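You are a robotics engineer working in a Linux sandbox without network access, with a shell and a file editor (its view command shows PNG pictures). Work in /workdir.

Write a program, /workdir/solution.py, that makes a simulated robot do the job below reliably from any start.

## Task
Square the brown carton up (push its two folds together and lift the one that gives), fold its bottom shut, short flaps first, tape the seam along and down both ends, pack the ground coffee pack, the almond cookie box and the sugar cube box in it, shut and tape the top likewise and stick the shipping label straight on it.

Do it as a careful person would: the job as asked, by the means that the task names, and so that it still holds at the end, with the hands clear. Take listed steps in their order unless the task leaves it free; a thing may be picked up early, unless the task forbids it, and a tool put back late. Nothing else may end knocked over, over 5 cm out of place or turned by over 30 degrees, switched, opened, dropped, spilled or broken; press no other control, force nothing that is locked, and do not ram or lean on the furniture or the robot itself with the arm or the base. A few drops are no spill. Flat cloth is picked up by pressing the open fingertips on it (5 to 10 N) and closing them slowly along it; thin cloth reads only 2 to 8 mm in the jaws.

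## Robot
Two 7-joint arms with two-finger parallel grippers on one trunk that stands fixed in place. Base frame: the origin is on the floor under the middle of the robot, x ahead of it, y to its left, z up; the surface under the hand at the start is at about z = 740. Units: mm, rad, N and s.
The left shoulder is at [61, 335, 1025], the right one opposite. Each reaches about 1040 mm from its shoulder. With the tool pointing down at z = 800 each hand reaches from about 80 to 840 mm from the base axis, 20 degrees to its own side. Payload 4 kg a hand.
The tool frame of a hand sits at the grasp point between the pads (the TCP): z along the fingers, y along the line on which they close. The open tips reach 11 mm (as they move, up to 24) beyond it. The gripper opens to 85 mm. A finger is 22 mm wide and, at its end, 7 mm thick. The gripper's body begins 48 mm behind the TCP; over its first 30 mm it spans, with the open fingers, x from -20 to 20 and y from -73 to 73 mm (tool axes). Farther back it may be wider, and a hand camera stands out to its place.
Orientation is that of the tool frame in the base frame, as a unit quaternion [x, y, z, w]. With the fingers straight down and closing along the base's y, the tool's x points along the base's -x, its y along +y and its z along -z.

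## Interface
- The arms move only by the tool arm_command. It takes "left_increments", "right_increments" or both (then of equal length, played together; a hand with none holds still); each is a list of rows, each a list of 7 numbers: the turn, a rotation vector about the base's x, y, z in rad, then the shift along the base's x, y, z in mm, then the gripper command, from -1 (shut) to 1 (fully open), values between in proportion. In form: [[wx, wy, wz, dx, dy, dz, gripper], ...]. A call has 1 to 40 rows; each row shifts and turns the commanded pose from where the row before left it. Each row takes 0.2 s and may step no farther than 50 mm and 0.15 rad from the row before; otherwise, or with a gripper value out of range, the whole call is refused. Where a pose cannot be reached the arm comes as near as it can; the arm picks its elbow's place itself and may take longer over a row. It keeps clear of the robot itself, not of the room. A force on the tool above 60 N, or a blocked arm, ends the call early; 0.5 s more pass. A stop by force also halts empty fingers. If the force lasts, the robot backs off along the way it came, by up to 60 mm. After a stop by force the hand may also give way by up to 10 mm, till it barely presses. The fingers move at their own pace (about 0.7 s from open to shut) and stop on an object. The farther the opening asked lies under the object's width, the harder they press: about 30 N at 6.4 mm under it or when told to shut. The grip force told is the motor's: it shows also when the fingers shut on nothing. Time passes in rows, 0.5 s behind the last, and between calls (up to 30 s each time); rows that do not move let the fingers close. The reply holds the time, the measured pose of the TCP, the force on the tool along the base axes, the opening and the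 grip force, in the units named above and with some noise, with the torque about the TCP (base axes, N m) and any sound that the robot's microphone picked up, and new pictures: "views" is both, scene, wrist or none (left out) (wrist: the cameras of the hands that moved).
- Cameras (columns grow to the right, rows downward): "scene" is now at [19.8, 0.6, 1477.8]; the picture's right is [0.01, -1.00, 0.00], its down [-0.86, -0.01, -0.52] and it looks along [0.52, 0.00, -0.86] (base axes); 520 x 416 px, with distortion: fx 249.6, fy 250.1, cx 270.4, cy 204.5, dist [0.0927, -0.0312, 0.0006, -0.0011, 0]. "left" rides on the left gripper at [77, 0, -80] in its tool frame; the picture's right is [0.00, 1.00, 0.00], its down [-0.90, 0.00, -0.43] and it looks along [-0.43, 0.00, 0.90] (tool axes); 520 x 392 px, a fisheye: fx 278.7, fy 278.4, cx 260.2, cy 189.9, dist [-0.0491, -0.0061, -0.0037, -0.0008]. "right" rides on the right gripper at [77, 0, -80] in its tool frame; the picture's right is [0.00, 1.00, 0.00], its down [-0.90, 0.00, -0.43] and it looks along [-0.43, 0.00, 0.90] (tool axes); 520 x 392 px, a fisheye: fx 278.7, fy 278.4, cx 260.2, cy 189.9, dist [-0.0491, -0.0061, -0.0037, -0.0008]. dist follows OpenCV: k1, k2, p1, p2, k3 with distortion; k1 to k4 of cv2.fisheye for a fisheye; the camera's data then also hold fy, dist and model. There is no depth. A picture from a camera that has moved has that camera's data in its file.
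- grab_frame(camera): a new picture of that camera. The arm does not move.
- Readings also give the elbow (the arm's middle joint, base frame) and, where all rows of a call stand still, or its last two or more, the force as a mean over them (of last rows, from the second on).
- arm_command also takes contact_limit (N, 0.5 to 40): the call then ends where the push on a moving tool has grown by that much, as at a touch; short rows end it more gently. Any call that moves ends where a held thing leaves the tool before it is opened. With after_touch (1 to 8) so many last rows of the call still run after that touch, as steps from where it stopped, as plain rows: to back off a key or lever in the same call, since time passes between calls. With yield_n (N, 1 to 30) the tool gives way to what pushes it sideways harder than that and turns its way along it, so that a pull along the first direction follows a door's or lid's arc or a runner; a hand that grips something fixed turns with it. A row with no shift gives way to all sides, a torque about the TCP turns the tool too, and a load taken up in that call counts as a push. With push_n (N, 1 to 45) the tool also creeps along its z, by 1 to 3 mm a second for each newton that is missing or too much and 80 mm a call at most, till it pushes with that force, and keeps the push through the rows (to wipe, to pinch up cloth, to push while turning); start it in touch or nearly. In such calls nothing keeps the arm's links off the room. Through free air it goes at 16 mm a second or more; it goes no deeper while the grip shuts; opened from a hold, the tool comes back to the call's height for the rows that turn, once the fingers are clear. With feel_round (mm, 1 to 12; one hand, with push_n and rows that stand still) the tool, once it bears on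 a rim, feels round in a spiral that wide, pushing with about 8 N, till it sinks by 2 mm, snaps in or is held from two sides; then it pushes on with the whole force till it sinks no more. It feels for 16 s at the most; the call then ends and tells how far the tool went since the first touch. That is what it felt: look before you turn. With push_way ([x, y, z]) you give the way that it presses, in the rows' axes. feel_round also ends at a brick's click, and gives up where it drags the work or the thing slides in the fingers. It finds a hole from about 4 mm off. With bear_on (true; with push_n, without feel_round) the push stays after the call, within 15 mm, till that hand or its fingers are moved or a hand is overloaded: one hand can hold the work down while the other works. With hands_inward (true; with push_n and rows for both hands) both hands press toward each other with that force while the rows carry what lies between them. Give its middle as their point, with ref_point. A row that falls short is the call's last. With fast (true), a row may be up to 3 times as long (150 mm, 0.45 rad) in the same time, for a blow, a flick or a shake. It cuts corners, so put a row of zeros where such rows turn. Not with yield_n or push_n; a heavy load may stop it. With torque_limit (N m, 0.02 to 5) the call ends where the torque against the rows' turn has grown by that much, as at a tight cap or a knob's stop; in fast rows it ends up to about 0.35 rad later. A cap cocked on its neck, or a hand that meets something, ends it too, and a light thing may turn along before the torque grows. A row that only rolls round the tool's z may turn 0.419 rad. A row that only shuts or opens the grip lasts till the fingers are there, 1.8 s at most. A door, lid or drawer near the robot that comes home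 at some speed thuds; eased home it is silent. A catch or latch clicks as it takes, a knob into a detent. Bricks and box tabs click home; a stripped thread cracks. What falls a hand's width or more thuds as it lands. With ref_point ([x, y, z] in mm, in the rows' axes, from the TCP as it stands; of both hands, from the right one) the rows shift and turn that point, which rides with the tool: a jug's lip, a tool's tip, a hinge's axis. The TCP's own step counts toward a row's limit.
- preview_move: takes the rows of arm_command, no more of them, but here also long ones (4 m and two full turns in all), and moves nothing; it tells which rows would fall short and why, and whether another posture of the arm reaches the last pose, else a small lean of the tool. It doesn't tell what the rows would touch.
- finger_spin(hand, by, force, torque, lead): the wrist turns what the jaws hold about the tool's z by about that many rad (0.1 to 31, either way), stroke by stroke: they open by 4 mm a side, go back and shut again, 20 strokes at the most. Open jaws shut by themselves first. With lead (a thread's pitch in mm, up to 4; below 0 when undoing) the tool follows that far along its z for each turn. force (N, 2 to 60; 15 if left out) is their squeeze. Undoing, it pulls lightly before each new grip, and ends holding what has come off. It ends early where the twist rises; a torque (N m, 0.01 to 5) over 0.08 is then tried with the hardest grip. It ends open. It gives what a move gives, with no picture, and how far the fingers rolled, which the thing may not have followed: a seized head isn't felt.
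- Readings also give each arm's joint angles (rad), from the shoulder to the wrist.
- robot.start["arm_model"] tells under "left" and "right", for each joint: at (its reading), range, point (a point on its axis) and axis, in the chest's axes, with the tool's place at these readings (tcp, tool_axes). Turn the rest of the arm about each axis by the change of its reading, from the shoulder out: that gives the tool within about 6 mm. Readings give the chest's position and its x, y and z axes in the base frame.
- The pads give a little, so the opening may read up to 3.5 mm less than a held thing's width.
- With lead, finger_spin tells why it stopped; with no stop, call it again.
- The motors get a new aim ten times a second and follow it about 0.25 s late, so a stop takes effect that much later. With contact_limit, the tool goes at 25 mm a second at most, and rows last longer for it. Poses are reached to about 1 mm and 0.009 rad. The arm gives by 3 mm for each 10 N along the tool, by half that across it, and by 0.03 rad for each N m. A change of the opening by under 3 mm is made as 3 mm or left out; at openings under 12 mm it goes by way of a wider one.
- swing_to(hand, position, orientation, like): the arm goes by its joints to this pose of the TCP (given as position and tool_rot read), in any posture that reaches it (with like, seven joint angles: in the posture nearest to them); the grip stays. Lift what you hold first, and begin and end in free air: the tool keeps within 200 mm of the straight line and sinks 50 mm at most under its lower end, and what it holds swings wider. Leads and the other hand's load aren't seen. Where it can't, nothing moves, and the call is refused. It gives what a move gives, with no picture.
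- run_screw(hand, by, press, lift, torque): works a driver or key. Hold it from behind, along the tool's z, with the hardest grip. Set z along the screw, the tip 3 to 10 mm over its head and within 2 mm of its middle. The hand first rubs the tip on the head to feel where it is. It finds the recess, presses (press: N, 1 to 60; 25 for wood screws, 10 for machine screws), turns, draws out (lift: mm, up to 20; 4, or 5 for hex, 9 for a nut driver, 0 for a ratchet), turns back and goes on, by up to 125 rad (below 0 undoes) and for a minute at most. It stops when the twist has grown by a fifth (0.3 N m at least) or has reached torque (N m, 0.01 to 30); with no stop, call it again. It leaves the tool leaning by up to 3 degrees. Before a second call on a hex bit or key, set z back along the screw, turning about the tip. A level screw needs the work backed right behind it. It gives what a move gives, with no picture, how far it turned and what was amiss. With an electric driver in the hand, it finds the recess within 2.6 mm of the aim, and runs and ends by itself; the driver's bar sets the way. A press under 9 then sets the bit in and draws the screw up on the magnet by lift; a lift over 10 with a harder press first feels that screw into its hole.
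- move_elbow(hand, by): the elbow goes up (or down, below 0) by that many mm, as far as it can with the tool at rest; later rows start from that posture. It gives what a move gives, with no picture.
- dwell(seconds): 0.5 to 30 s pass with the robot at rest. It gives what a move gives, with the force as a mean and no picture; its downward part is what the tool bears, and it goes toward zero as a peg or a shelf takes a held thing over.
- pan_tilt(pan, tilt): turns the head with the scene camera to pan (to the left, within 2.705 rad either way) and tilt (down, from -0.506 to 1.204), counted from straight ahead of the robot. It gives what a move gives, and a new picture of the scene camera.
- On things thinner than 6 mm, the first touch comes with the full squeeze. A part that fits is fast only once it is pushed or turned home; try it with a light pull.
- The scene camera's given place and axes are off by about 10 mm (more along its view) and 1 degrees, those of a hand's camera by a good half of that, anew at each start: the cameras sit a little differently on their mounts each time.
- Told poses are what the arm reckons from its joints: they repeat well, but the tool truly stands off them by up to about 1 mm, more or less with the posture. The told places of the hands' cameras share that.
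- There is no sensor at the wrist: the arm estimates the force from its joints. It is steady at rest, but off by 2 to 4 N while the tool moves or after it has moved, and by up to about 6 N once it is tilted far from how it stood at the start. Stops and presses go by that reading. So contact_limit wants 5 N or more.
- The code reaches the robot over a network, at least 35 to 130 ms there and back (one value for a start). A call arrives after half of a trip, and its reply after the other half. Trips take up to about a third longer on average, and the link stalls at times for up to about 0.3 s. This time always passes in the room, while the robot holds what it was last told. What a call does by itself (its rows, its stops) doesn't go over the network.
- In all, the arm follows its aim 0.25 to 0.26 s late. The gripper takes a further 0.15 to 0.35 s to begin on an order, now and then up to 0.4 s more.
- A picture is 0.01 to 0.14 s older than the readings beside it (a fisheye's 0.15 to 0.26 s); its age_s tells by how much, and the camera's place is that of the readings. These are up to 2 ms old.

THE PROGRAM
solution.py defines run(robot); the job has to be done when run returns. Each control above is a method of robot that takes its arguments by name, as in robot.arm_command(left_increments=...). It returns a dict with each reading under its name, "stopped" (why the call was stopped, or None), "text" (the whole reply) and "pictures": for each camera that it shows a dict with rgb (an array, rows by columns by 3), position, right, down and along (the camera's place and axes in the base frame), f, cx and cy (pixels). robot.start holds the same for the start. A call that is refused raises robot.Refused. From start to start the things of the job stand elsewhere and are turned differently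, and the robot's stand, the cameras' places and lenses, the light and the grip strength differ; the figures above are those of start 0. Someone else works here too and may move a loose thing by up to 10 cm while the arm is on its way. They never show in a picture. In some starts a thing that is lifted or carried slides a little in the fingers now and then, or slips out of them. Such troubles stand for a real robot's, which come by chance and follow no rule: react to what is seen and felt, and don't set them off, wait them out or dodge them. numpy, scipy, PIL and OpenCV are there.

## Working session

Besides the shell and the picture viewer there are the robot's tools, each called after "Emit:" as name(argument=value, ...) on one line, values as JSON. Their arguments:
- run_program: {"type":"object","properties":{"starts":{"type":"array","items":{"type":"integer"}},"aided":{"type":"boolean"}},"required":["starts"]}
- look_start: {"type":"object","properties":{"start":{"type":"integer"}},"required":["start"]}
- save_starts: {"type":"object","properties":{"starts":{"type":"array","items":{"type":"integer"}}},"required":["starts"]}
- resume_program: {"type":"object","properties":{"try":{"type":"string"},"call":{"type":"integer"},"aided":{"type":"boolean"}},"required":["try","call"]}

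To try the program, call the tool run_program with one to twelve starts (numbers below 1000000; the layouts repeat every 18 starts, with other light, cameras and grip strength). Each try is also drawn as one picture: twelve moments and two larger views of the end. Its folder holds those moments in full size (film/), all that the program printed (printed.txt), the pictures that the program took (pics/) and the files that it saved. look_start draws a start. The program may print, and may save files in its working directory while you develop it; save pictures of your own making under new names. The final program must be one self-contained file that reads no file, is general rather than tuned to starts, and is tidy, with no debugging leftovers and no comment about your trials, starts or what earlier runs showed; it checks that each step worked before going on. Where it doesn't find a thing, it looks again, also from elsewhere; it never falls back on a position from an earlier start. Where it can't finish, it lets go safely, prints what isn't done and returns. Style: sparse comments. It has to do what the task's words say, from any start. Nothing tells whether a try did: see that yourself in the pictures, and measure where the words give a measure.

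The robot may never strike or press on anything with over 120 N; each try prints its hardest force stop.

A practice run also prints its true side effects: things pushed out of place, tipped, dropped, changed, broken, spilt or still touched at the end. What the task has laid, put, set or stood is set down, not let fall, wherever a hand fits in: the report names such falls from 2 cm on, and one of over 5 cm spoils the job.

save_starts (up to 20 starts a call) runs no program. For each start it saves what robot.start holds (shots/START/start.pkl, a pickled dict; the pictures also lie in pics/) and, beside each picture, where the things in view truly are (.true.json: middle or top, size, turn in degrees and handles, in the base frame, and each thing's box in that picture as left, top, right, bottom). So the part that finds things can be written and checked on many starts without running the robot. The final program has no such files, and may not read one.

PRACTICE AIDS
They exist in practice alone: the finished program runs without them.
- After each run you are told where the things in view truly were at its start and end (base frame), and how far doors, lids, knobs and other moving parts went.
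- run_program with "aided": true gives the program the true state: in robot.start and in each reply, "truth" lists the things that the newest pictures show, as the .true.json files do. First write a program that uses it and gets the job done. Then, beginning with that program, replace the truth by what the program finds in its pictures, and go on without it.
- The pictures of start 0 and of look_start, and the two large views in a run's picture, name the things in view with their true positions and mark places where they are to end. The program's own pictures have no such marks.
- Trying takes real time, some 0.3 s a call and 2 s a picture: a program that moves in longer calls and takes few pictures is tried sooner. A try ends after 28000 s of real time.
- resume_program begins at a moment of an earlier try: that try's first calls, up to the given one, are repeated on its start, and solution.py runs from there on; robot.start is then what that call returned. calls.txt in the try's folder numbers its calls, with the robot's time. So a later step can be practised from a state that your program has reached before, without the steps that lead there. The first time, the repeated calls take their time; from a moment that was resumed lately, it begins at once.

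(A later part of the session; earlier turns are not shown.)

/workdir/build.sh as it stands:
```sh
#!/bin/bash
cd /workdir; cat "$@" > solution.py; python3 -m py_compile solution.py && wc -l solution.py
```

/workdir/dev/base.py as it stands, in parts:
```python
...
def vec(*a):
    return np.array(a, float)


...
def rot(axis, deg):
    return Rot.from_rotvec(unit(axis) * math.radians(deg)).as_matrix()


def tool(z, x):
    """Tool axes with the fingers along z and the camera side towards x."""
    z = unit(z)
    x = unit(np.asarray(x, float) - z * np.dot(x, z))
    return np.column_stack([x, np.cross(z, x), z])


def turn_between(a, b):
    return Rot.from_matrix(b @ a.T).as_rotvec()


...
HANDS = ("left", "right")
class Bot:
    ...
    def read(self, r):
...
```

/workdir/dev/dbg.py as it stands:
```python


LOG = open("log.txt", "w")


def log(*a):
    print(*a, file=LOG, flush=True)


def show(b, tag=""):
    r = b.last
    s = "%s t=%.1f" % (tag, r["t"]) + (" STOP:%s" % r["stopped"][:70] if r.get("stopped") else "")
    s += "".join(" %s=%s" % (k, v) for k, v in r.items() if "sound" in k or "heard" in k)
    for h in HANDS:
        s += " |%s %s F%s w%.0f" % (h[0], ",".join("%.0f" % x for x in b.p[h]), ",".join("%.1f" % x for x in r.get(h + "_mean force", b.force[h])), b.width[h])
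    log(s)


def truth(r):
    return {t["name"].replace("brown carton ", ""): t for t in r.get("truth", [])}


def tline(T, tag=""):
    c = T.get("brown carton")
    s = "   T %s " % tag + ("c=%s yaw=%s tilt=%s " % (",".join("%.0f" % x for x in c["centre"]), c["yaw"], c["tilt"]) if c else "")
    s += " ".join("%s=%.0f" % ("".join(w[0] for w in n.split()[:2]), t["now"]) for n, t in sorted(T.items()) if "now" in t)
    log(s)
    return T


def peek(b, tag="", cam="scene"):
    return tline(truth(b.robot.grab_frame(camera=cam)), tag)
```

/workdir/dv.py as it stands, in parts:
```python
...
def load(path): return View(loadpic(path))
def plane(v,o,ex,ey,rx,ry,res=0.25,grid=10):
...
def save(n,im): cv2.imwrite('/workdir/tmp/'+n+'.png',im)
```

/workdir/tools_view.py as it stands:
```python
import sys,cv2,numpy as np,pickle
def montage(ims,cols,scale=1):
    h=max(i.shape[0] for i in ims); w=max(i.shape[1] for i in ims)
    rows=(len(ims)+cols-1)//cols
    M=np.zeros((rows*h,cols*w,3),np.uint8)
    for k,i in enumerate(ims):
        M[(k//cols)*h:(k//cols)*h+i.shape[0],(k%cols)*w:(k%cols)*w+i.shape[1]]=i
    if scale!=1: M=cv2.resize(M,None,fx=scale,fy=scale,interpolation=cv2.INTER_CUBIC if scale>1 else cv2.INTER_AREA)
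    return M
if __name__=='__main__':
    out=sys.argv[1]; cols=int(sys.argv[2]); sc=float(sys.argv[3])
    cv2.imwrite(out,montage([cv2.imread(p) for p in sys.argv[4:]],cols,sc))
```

```bash
cd /workdir; for d in $(ls -d runs/* | tail -1); do echo $d; cat $d/log.txt; tail -1 $d/calls.txt; done
```

```text
runs/007_start4
slid t=41.9 |l 393,40,903 F-1.4,9.9,7.8 w50 |r 446,-263,763 F3.1,-13.3,-0.4 w50
lean t=44.2 |l 393,40,903 F-1.6,9.8,8.3 w50 |r 447,-266,765 F1.4,-6.7,-0.9 w50
   T  c=408,-40,812 yaw=-80.0 tilt=44 bb=0 bt=0 bw=131 fb=0 ft=0 lb=0 lt=0 lw=49 rb=0 rw=49
a=60 t=46.9 |l 399,5,932 F-2.8,8.5,9.7 w50 |r 447,-266,765 F1.1,-7.4,-1.1 w50
   T  c=411,-57,827 yaw=-80.0 tilt=57 bb=0 bt=0 bw=118 fb=0 ft=0 lb=0 lt=0 lw=62 rb=0 rw=62
a=75 t=49.8 |l 407,-42,954 F-0.5,6.8,15.8 w51 |r 447,-266,765 F1.2,-7.7,-0.9 w50
   T  c=415,-80,838 yaw=-80.0 tilt=72 bb=0 bt=0 bw=102 fb=0 ft=0 lb=0 lt=0 lw=78 rb=0 rw=78
a=90 t=51.4 |l 411,-66,960 F0.0,5.5,21.8 w52 |r 447,-266,765 F1.2,-7.8,-0.6 w50
   T  c=418,-93,841 yaw=-80.0 tilt=80 bb=0 bt=0 bw=95 fb=0 ft=0 lb=0 lt=0 lw=85 rb=0 rw=85
a=100 t=52.3 |l 411,-66,960 F0.0,5.5,21.8 w52 |r 447,-266,765 F1.2,-7.8,-0.6 w50
   T  c=418,-93,841 yaw=-80.0 tilt=80 bb=0 bt=0 bw=95 fb=0 ft=0 lb=0 lt=0 lw=85 rb=0 rw=85
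a=90 t=53.1 |l 411,-66,960 F0.1,5.5,21.8 w52 |r 447,-266,765 F1.2,-7.8,-0.6 w50
   T  c=418,-93,841 yaw=-80.0 tilt=80 bb=0 bt=0 bw=95 fb=0 ft=0 lb=0 lt=0 lw=85 rb=0 rw=85
a=80 t=54.8 |l 409,-57,957 F-0.8,6.9,28.8 w52 |r 447,-266,766 F1.3,-7.8,0.0 w50
   T  c=417,-88,840 yaw=-80.0 tilt=77 bb=0 bt=0 bw=97 fb=0 ft=0 lb=0 lt=0 lw=83 rb=0 rw=83
a=70 t=57.2 |l 404,-22,946 F-3.8,14.9,33.3 w53 |r 447,-266,766 F1.2,-7.7,0.2 w50
   T  c=414,-70,834 yaw=-80.0 tilt=66 bb=0 bt=0 bw=108 fb=0 ft=0 lb=0 lt=0 lw=72 rb=0 rw=72
a=60 t=59.5 |l 398,11,927 F-5.4,20.6,31.7 w53 |r 447,-266,766 F1.1,-7.5,0.3 w50
   T  c=411,-54,824 yaw=-80.0 tilt=55 bb=0 bt=0 bw=120 fb=0 ft=0 lb=0 lt=0 lw=60 rb=0 rw=60
a=50 t=61.8 |l 394,35,904 F-3.9,21.9,19.7 w52 |r 448,-269,766 F2.3,-11.2,0.6 w50
   T  c=410,-44,812 yaw=-80.0 tilt=45 bb=0 bt=0 bw=130 fb=0 ft=0 lb=0 lt=0 lw=50 rb=0 rw=50
   T  c=410,-44,812 yaw=-80.0 tilt=45 bb=0 bt=0 bw=130 fb=0 ft=0 lb=0 lt=0 lw=50 rb=0 rw=50
46 67.5 s grab_frame
```

```bash
cd /workdir; python3 -c "import mujoco" ; which gcc g++ cc clang; cd runs/007_start4; cat printed.txt | head; ls pics | tr '\n' ' '; python3 - <<'EOF'
import cv2,glob,sys
sys.path.insert(0,'/workdir')
from tools_view import montage
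fs=sorted(glob.glob('pics/*scene.png'))
cv2.imwrite('/workdir/tmp/a.png',montage([cv2.imread(f)[60:260,220:420] for f in fs[-10:-4]],3,2.4))
EOF
```

```text
030_scene.json 030_scene.png 034_scene.json 034_scene.png 036_scene.json 036_scene.png 038_scene.json 038_scene.png 040_scene.json 040_scene.png 042_scene.json 042_scene.png 044_scene.json 044_scene.png 046_scene.json 046_scene.png 048_scene.json 048_scene.png 050_scene.json 050_scene.png 052_scene.json 052_scene.png 055_scene.json 055_scene.png which: no gcc in (/usr/local/sbin:/usr/local/bin:/usr/sbin:/usr/bin:/sbin:/bin)
which: no g++ in (/usr/local/sbin:/usr/local/bin:/usr/sbin:/usr/bin:/sbin:/bin)
which: no cc in (/usr/local/sbin:/usr/local/bin:/usr/sbin:/usr/bin:/sbin:/bin)
which: no clang in (/usr/local/sbin:/usr/local/bin:/usr/sbin:/usr/bin:/sbin:/bin)
```

View /workdir/tmp/a.png

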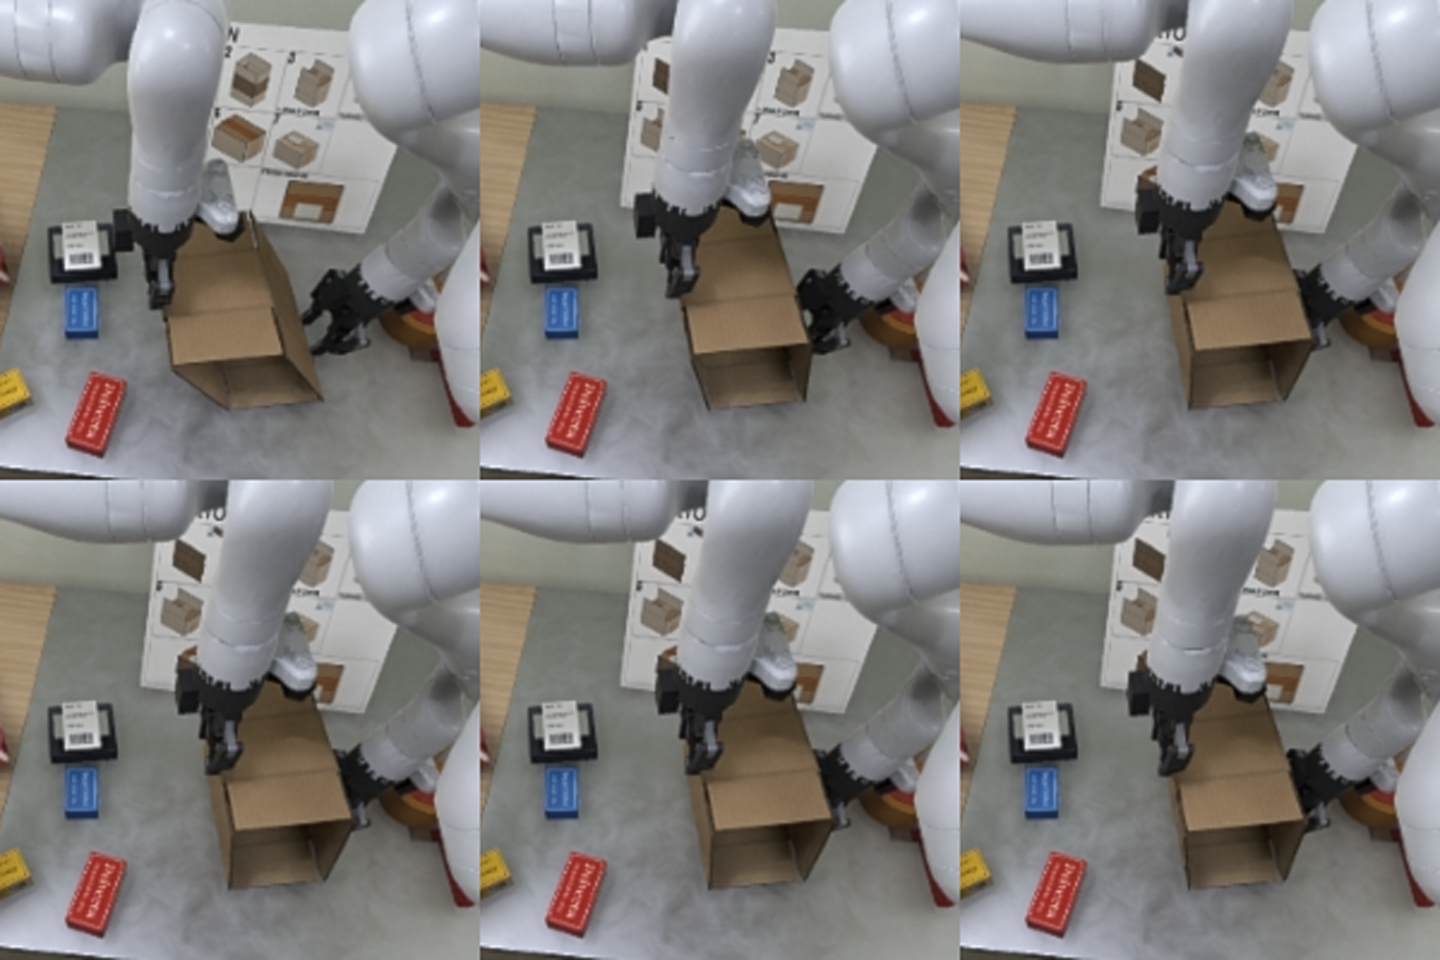

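```bash
cd /workdir
cat > dev/kin.py <<'EOF'


class Arm:
    """Kinematics of one arm, in the base frame."""

    def __init__(self, start, hand):
        m = start["arm_model"][hand]
        axes, chest = np.array(start["chest axes"], float).T, vec(*start["chest position"])
        self.at, self.range = vec(*m["at"]), np.array(m["range"])
        self.point = np.array(m["point"]) @ axes.T + chest
        self.axis = np.array(m["axis"]) @ axes.T
        self.axis /= np.linalg.norm(self.axis, axis=1, keepdims=True)
        self.tcp = axes @ m["tcp"] + chest
        self.R = Rot.from_matrix(axes @ np.array(m["tool_axes"]).T).as_matrix()

    def forward(self, q):
        turns = Rot.from_rotvec(self.axis * (q - self.at)[:, None]).as_matrix()
        R, t, points, axes = np.eye(3), np.zeros(3), [], []
        for i in range(7):
            points.append(R @ self.point[i] + t)
            axes.append(R @ self.axis[i])
            t = t + R @ (self.point[i] - turns[i] @ self.point[i])
            R = R @ turns[i]
        return R @ self.tcp + t, R @ self.R, np.array(points), np.array(axes)

    def inverse(self, p, R, q, rounds=60):
        q = np.array(q, float)
        for _ in range(rounds):
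            tcp, Rq, points, axes = self.forward(q)
            e = np.concatenate([(p - tcp) / 300, turn_between(Rq, R)])
            if np.linalg.norm(e) < 1e-3:
                return q, True
            J = np.vstack([np.cross(axes, tcp - points).T / 300, axes.T])
            dq = J.T @ np.linalg.solve(J @ J.T + 1e-3 * np.eye(6), e)
            q = np.clip(q + dq * min(1, 0.3 / np.abs(dq).max()), self.range[:, 0], self.range[:, 1])
        return q, False
EOF
cat >> dv.py <<'EOF'
exec(open('/workdir/dev/kin.py').read())
import pickle
def start(s): return pickle.load(open(f'/workdir/shots/{s}/start.pkl','rb'))
def things(s):
    T={}
    for c in ('scene','left','right'):
        for t in json.load(open(f'/workdir/shots/{s}/pics/000_{c}.true.json'))['things']: T[t['name']]=t
    return T
def follow(arm,q,poses,verbose=True):
    p,R,_,_=arm.forward(q); allok=True
    for name,p1,R1 in poses:
        a=turn_between(R,R1); n=int(max(np.linalg.norm(p1-p)/30,np.linalg.norm(a)/0.1))+1; ok=True; m=9
        for k in range(1,n+1):
            q,o=arm.inverse(p+(p1-p)*k/n,Rot.from_rotvec(a*k/n).as_matrix()@R,q); ok&=o
        p,R=p1,R1; pts=arm.forward(q)[2]; allok&=ok
        if verbose: print(name.ljust(10),'ok ' if ok else 'BAD',np.round(q,2),'elbow',np.round(pts[3]),'wrist',np.round(pts[5]))
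    return q,allok
EOF
python3 - <<'EOF'
from dv import *
np.set_printoptions(suppress=True,linewidth=200)
s=start(4); A={h:Arm(s,h) for h in HANDS}
def gunpose(roller,u,th,cam):
    t=math.radians(th); xg=-Z*math.cos(t)+u*math.sin(t); yg=-u*math.cos(t)-Z*math.sin(t); zg=np.cross(xg,yg)
    return roller-181*xg+35*yg, tool(-zg,cam*xg)
for cam in (-1,1):
  for xc,yc,psi in ((430,-130,12),(520,-130,0)):
    print('cam',cam,xc,yc,psi)
    u=rot(Z,psi)@-X; c=vec(xc,yc,0)
    P=[('pre',vec(420,-460,900),tool(-Z,Y if cam>0 else -X)),('pick',vec(420,-460,769),tool(-Z,cam*X)),('up',vec(450,-460,1000),tool(-Z,cam*X))]
    for n,uu,z,th in (('A',-114,790,-5),('Atop',-114,930,-5),('Btop',114,930,-45),('B',114,785,-45),('cut',114,785,-25)):
        P.append((n,*gunpose(c+u*uu+Z*z,u,th,cam)))
    follow(A['right'],A['right'].at,P)
print('clamp')
for h,sg in (('left',1),('right',-1)):
    c=vec(460,-120,0)
    P=[]
    for n,z,roll,inc in (('lying',840,0,35),('air',920,0,0),('r90',920,90,0),('r180',920,179,0),('r270',920,270,0)):
        R=rot(Y,roll)@tool(-sg*Y*math.cos(math.radians(inc))-Z*math.sin(math.radians(inc)),-X)
        P.append((n,c+sg*Y*85+Z*z,R))
    follow(A[h],A[h].at,P)
    P=[(n,p,rot(Y,-2*r)@R) for (n,p,R),r in zip(P,(0,0,45,90,135))]
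EOF
```

```text
cam -1 430 -130 12
pre        ok  [-0.92  0.49 -0.79  1.92  0.43  0.92  3.05] elbow [ 171. -488. 1399.] wrist [ 420. -460. 1210.]
pick       ok  [-0.73  0.72 -0.55  2.05  0.7   0.56  2.82] elbow [ 261. -519. 1343.] wrist [ 420. -460. 1079.]
up         ok  [-1.01  0.47 -1.02  1.64  0.42  1.26  3.05] elbow [ 151. -492. 1402.] wrist [ 450. -460. 1310.]
A          ok  [-0.57  1.33 -0.94  1.35 -0.62  1.25  2.23] elbow [ 398. -558. 1129.] wrist [ 624. -405.  973.]
Atop       ok  [-0.6   1.11 -1.02  1.33 -0.72  1.31  2.03] elbow [ 364. -548. 1217.] wrist [ 624. -405. 1113.]
Btop       ok  [-1.41  1.07 -1.33  2.41 -0.58  1.    2.99] elbow [ 108. -692. 1234.] wrist [ 282. -478. 1083.]
B          ok  [-1.3   1.47 -0.99  2.39 -0.17  0.77  3.05] elbow [ 162. -736. 1072.] wrist [ 282. -478.  938.]
cut        ok  [-1.16  1.35 -1.03  2.27 -0.4   0.84  2.79] elbow [ 217. -708. 1123.] wrist [ 339. -466.  964.]
cam -1 520 -130 0
pre        ok  [-0.92  0.49 -0.79  1.92  0.43  0.92  3.05] elbow [ 171. -488. 1399.] wrist [ 420. -460. 1210.]
pick       ok  [-0.73  0.72 -0.55  2.05  0.7   0.56  2.82] elbow [ 261. -519. 1343.] wrist [ 420. -460. 1079.]
up         ok  [-1.01  0.47 -1.02  1.64  0.42  1.26  3.05] elbow [ 151. -492. 1402.] wrist [ 450. -460. 1310.]
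A          ok  [-0.59  1.38 -0.97  1.2  -0.64  1.17  2.16] elbow [ 399. -566. 1108.] wrist [ 653. -440.  973.]
Atop       ok  [-0.6   1.17 -1.04  1.18 -0.71  1.21  1.96] elbow [ 372. -554. 1196.] wrist [ 653. -439. 1113.]
Btop       ok  [-1.26  1.2  -1.46  2.41 -0.76  0.58  3.03] elbow [ 167. -705. 1183.] wrist [ 303. -440. 1083.]
B          ok  [-1.21  1.61 -1.13  2.39 -0.3   0.43  3.05] elbow [ 201. -727. 1015.] wrist [ 303. -440.  938.]
cut        ok  [-1.11  1.47 -1.17  2.24 -0.51  0.56  2.78] elbow [ 239. -708. 1074.] wrist [ 361. -440.  964.]
cam 1 430 -130 12
pre        ok  [-0.56  0.38 -0.27  1.93  0.13  0.85  1.79] elbow [ 188. -416. 1417.] wrist [ 420. -460. 1209.]
pick       ok  [-0.24  0.64  0.15  2.07 -0.21  0.45  0.55] elbow [ 302. -396. 1363.] wrist [ 420. -460. 1079.]
up         ok  [-0.13  0.29  0.25  1.68 -0.08  1.19  0.4 ] elbow [ 179. -352. 1428.] wrist [ 450. -460. 1309.]
A          ok  [-0.13  1.09  0.    1.38 -1.3   1.78 -0.56] elbow [ 429. -385. 1219.] wrist [ 624. -405.  973.]
Atop       ok  [-0.14  0.86 -0.02  1.36 -1.35  1.83 -0.82] elbow [ 373. -381. 1301.] wrist [ 624. -405. 1113.]
Btop       ok  [-0.56  0.51  0.04  2.44 -0.78  1.72  0.67] elbow [ 232. -445. 1391.] wrist [ 282. -478. 1083.]
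B          ok  [-0.56  1.04  0.04  2.41 -0.8   1.37  1.03] elbow [ 364. -529. 1237.] wrist [ 282. -478.  938.]
cut        ok  [-0.41  0.93  0.07  2.3  -0.91  1.56  0.54] elbow [ 367. -468. 1277.] wrist [ 339. -466.  964.]
cam 1 520 -130 0
pre        ok  [-0.56  0.38 -0.27  1.93  0.13  0.85  1.79] elbow [ 188. -416. 1417.] wrist [ 420. -460. 1209.]
pick       ok  [-0.24  0.64  0.15  2.07 -0.21  0.45  0.55] elbow [ 302. -396. 1363.] wrist [ 420. -460. 1079.]
up         ok  [-0.13  0.29  0.25  1.68 -0.08  1.19  0.4 ] elbow [ 179. -352. 1428.] wrist [ 450. -460. 1309.]
A          ok  [-0.2   1.15 -0.04  1.22 -1.41  1.68 -0.68] elbow [ 434. -413. 1198.] wrist [ 653. -440.  973.]
Atop       ok  [-0.21  0.93 -0.06  1.2  -1.44  1.7  -0.92] elbow [ 387. -406. 1278.] wrist [ 653. -439. 1113.]
Btop       ok  [-0.46  0.51 -0.04  2.44 -1.15  1.63  0.6 ] elbow [ 243. -426. 1391.] wrist [ 303. -439. 1083.]
B          ok  [-0.44  1.04 -0.02  2.41 -1.16  1.42  1.07] elbow [ 386. -491. 1237.] wrist [ 303. -439.  938.]
cut        ok  [-0.36  0.93 -0.    2.27 -1.22  1.55  0.48] elbow [ 373. -452. 1278.] wrist [ 361. -440.  964.]
clamp
lying      ok  [-0.38  1.19 -1.07  1.95  0.04  0.14  2.98] elbow [ 418.  481. 1185.] wrist [ 460.  219. 1017.]
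air        ok  [-0.63  1.87 -1.48  1.94  0.4   0.26  3.05] elbow [379. 578. 907.] wrist [460. 275. 920.]
r90        ok  [-0.62  1.74 -1.34  1.94 -0.36  0.26  2.19] elbow [393. 579. 960.] wrist [460. 275. 920.]
r180       ok  [-0.56  1.55 -1.14  1.94 -1.03  0.44  1.22] elbow [ 411.  562. 1038.] wrist [460. 274. 920.]
r270       ok  [-0.46  1.36 -0.9   1.95 -1.32  0.7  -0.16] elbow [ 425.  518. 1116.] wrist [460. 275. 920.]
lying      ok  [-1.    1.3  -1.21  1.93  0.32  0.65  3.05] elbow [ 270. -676. 1142.] wrist [ 460. -459. 1017.]
air        ok  [-1.16  1.91 -1.56  1.81  0.38  0.93  3.05] elbow [ 208. -701.  892.] wrist [ 460. -515.  920.]
r90        ok  [-1.11  1.59 -1.2   1.82 -0.18  0.9   2.03] elbow [ 237. -712. 1022.] wrist [ 460. -515.  920.]
r180       ok  [-0.96  1.32 -0.83  1.82 -0.66  1.08  0.93] elbow [ 287. -667. 1134.] wrist [ 460. -515.  920.]
r270       ok  [-0.75  1.15 -0.47  1.83 -0.93  1.33 -0.4 ] elbow [ 337. -596. 1198.] wrist [ 460. -515.  920.]
```

Emit:
save_starts(starts=[22,40,58,76,94,112,130,148,166,184,202])

```text
shots/22: start.pkl, pics/000_scene.true.json, pics/000_right.true.json, pics/000_left.true.json
shots/40: start.pkl, pics/000_scene.true.json, pics/000_right.true.json, pics/000_left.true.json
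shots/58: start.pkl, pics/000_scene.true.json, pics/000_right.true.json, pics/000_left.true.json
shots/76: start.pkl, pics/000_scene.true.json, pics/000_right.true.json, pics/000_left.true.json
shots/94: start.pkl, pics/000_scene.true.json, pics/000_right.true.json, pics/000_left.true.json
shots/112: start.pkl, pics/000_scene.true.json, pics/000_right.true.json, pics/000_left.true.json
shots/130: start.pkl, pics/000_scene.true.json, pics/000_right.true.json, pics/000_left.true.json
shots/148: start.pkl, pics/000_scene.true.json, pics/000_right.true.json, pics/000_left.true.json
shots/166: start.pkl, pics/000_scene.true.json, pics/000_right.true.json, pics/000_left.true.json
shots/184: start.pkl, pics/000_scene.true.json, pics/000_right.true.json, pics/000_left.true.json
shots/202: start.pkl, pics/000_scene.true.json, pics/000_right.true.json, pics/000_left.true.json
```

```bash
cd /workdir; python3 - <<'EOF'
from dv import *
Rg=rot(Z,-3); ex,ey=Rg[:,0],Rg[:,1]
ims=[plane(load('runs/002_start0/pics/'+n),(531,30,815),ex,ey,(-80,100),(-80,80),0.35) for n in ('014_left','016_left','017_left')]
ims2=[plane(load('runs/002_start0/pics/'+n),(531,30,765),ex,ey,(-80,100),(-80,80),0.35) for n in ('014_left','016_left','017_left')]
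save('a',montage(ims+ims2,3))
for s in (4,22,40,58,76,94,112,130,148,166,184,202): 
    st=start(s); print(s,st['pictures']['scene']['f'],st['left_position'],things(s)['brown carton']['centre'])
EOF
```

```text
4 208.0 [500.1, 212.6, 1011.1] [401.0, -117.0, 742.0]
22 226.7 [500.2, 211.7, 1010.9] [401.0, -117.0, 742.0]
40 199.6 [517.2, 166.2, 1010.0] [401.0, -117.0, 742.0]
58 236.0 [517.3, 165.1, 1009.7] [401.0, -117.0, 742.0]
76 242.7 [496.5, 219.8, 1015.2] [401.0, -117.0, 742.0]
94 244.2 [484.3, 246.3, 996.7] [401.0, -117.0, 742.0]
112 264.6 [515.4, 172.9, 1022.4] [401.0, -117.0, 742.0]
130 212.6 [505.7, 199.3, 1018.7] [401.0, -117.0, 742.0]
148 207.5 [499.9, 214.0, 1007.7] [401.0, -117.0, 742.0]
166 202.8 [492.7, 229.5, 976.9] [401.0, -117.0, 742.0]
184 236.9 [520.4, 156.7, 1007.1] [401.0, -117.0, 742.0]
202 234.3 [488.0, 239.6, 1058.1] [401.0, -117.0, 742.0]
```

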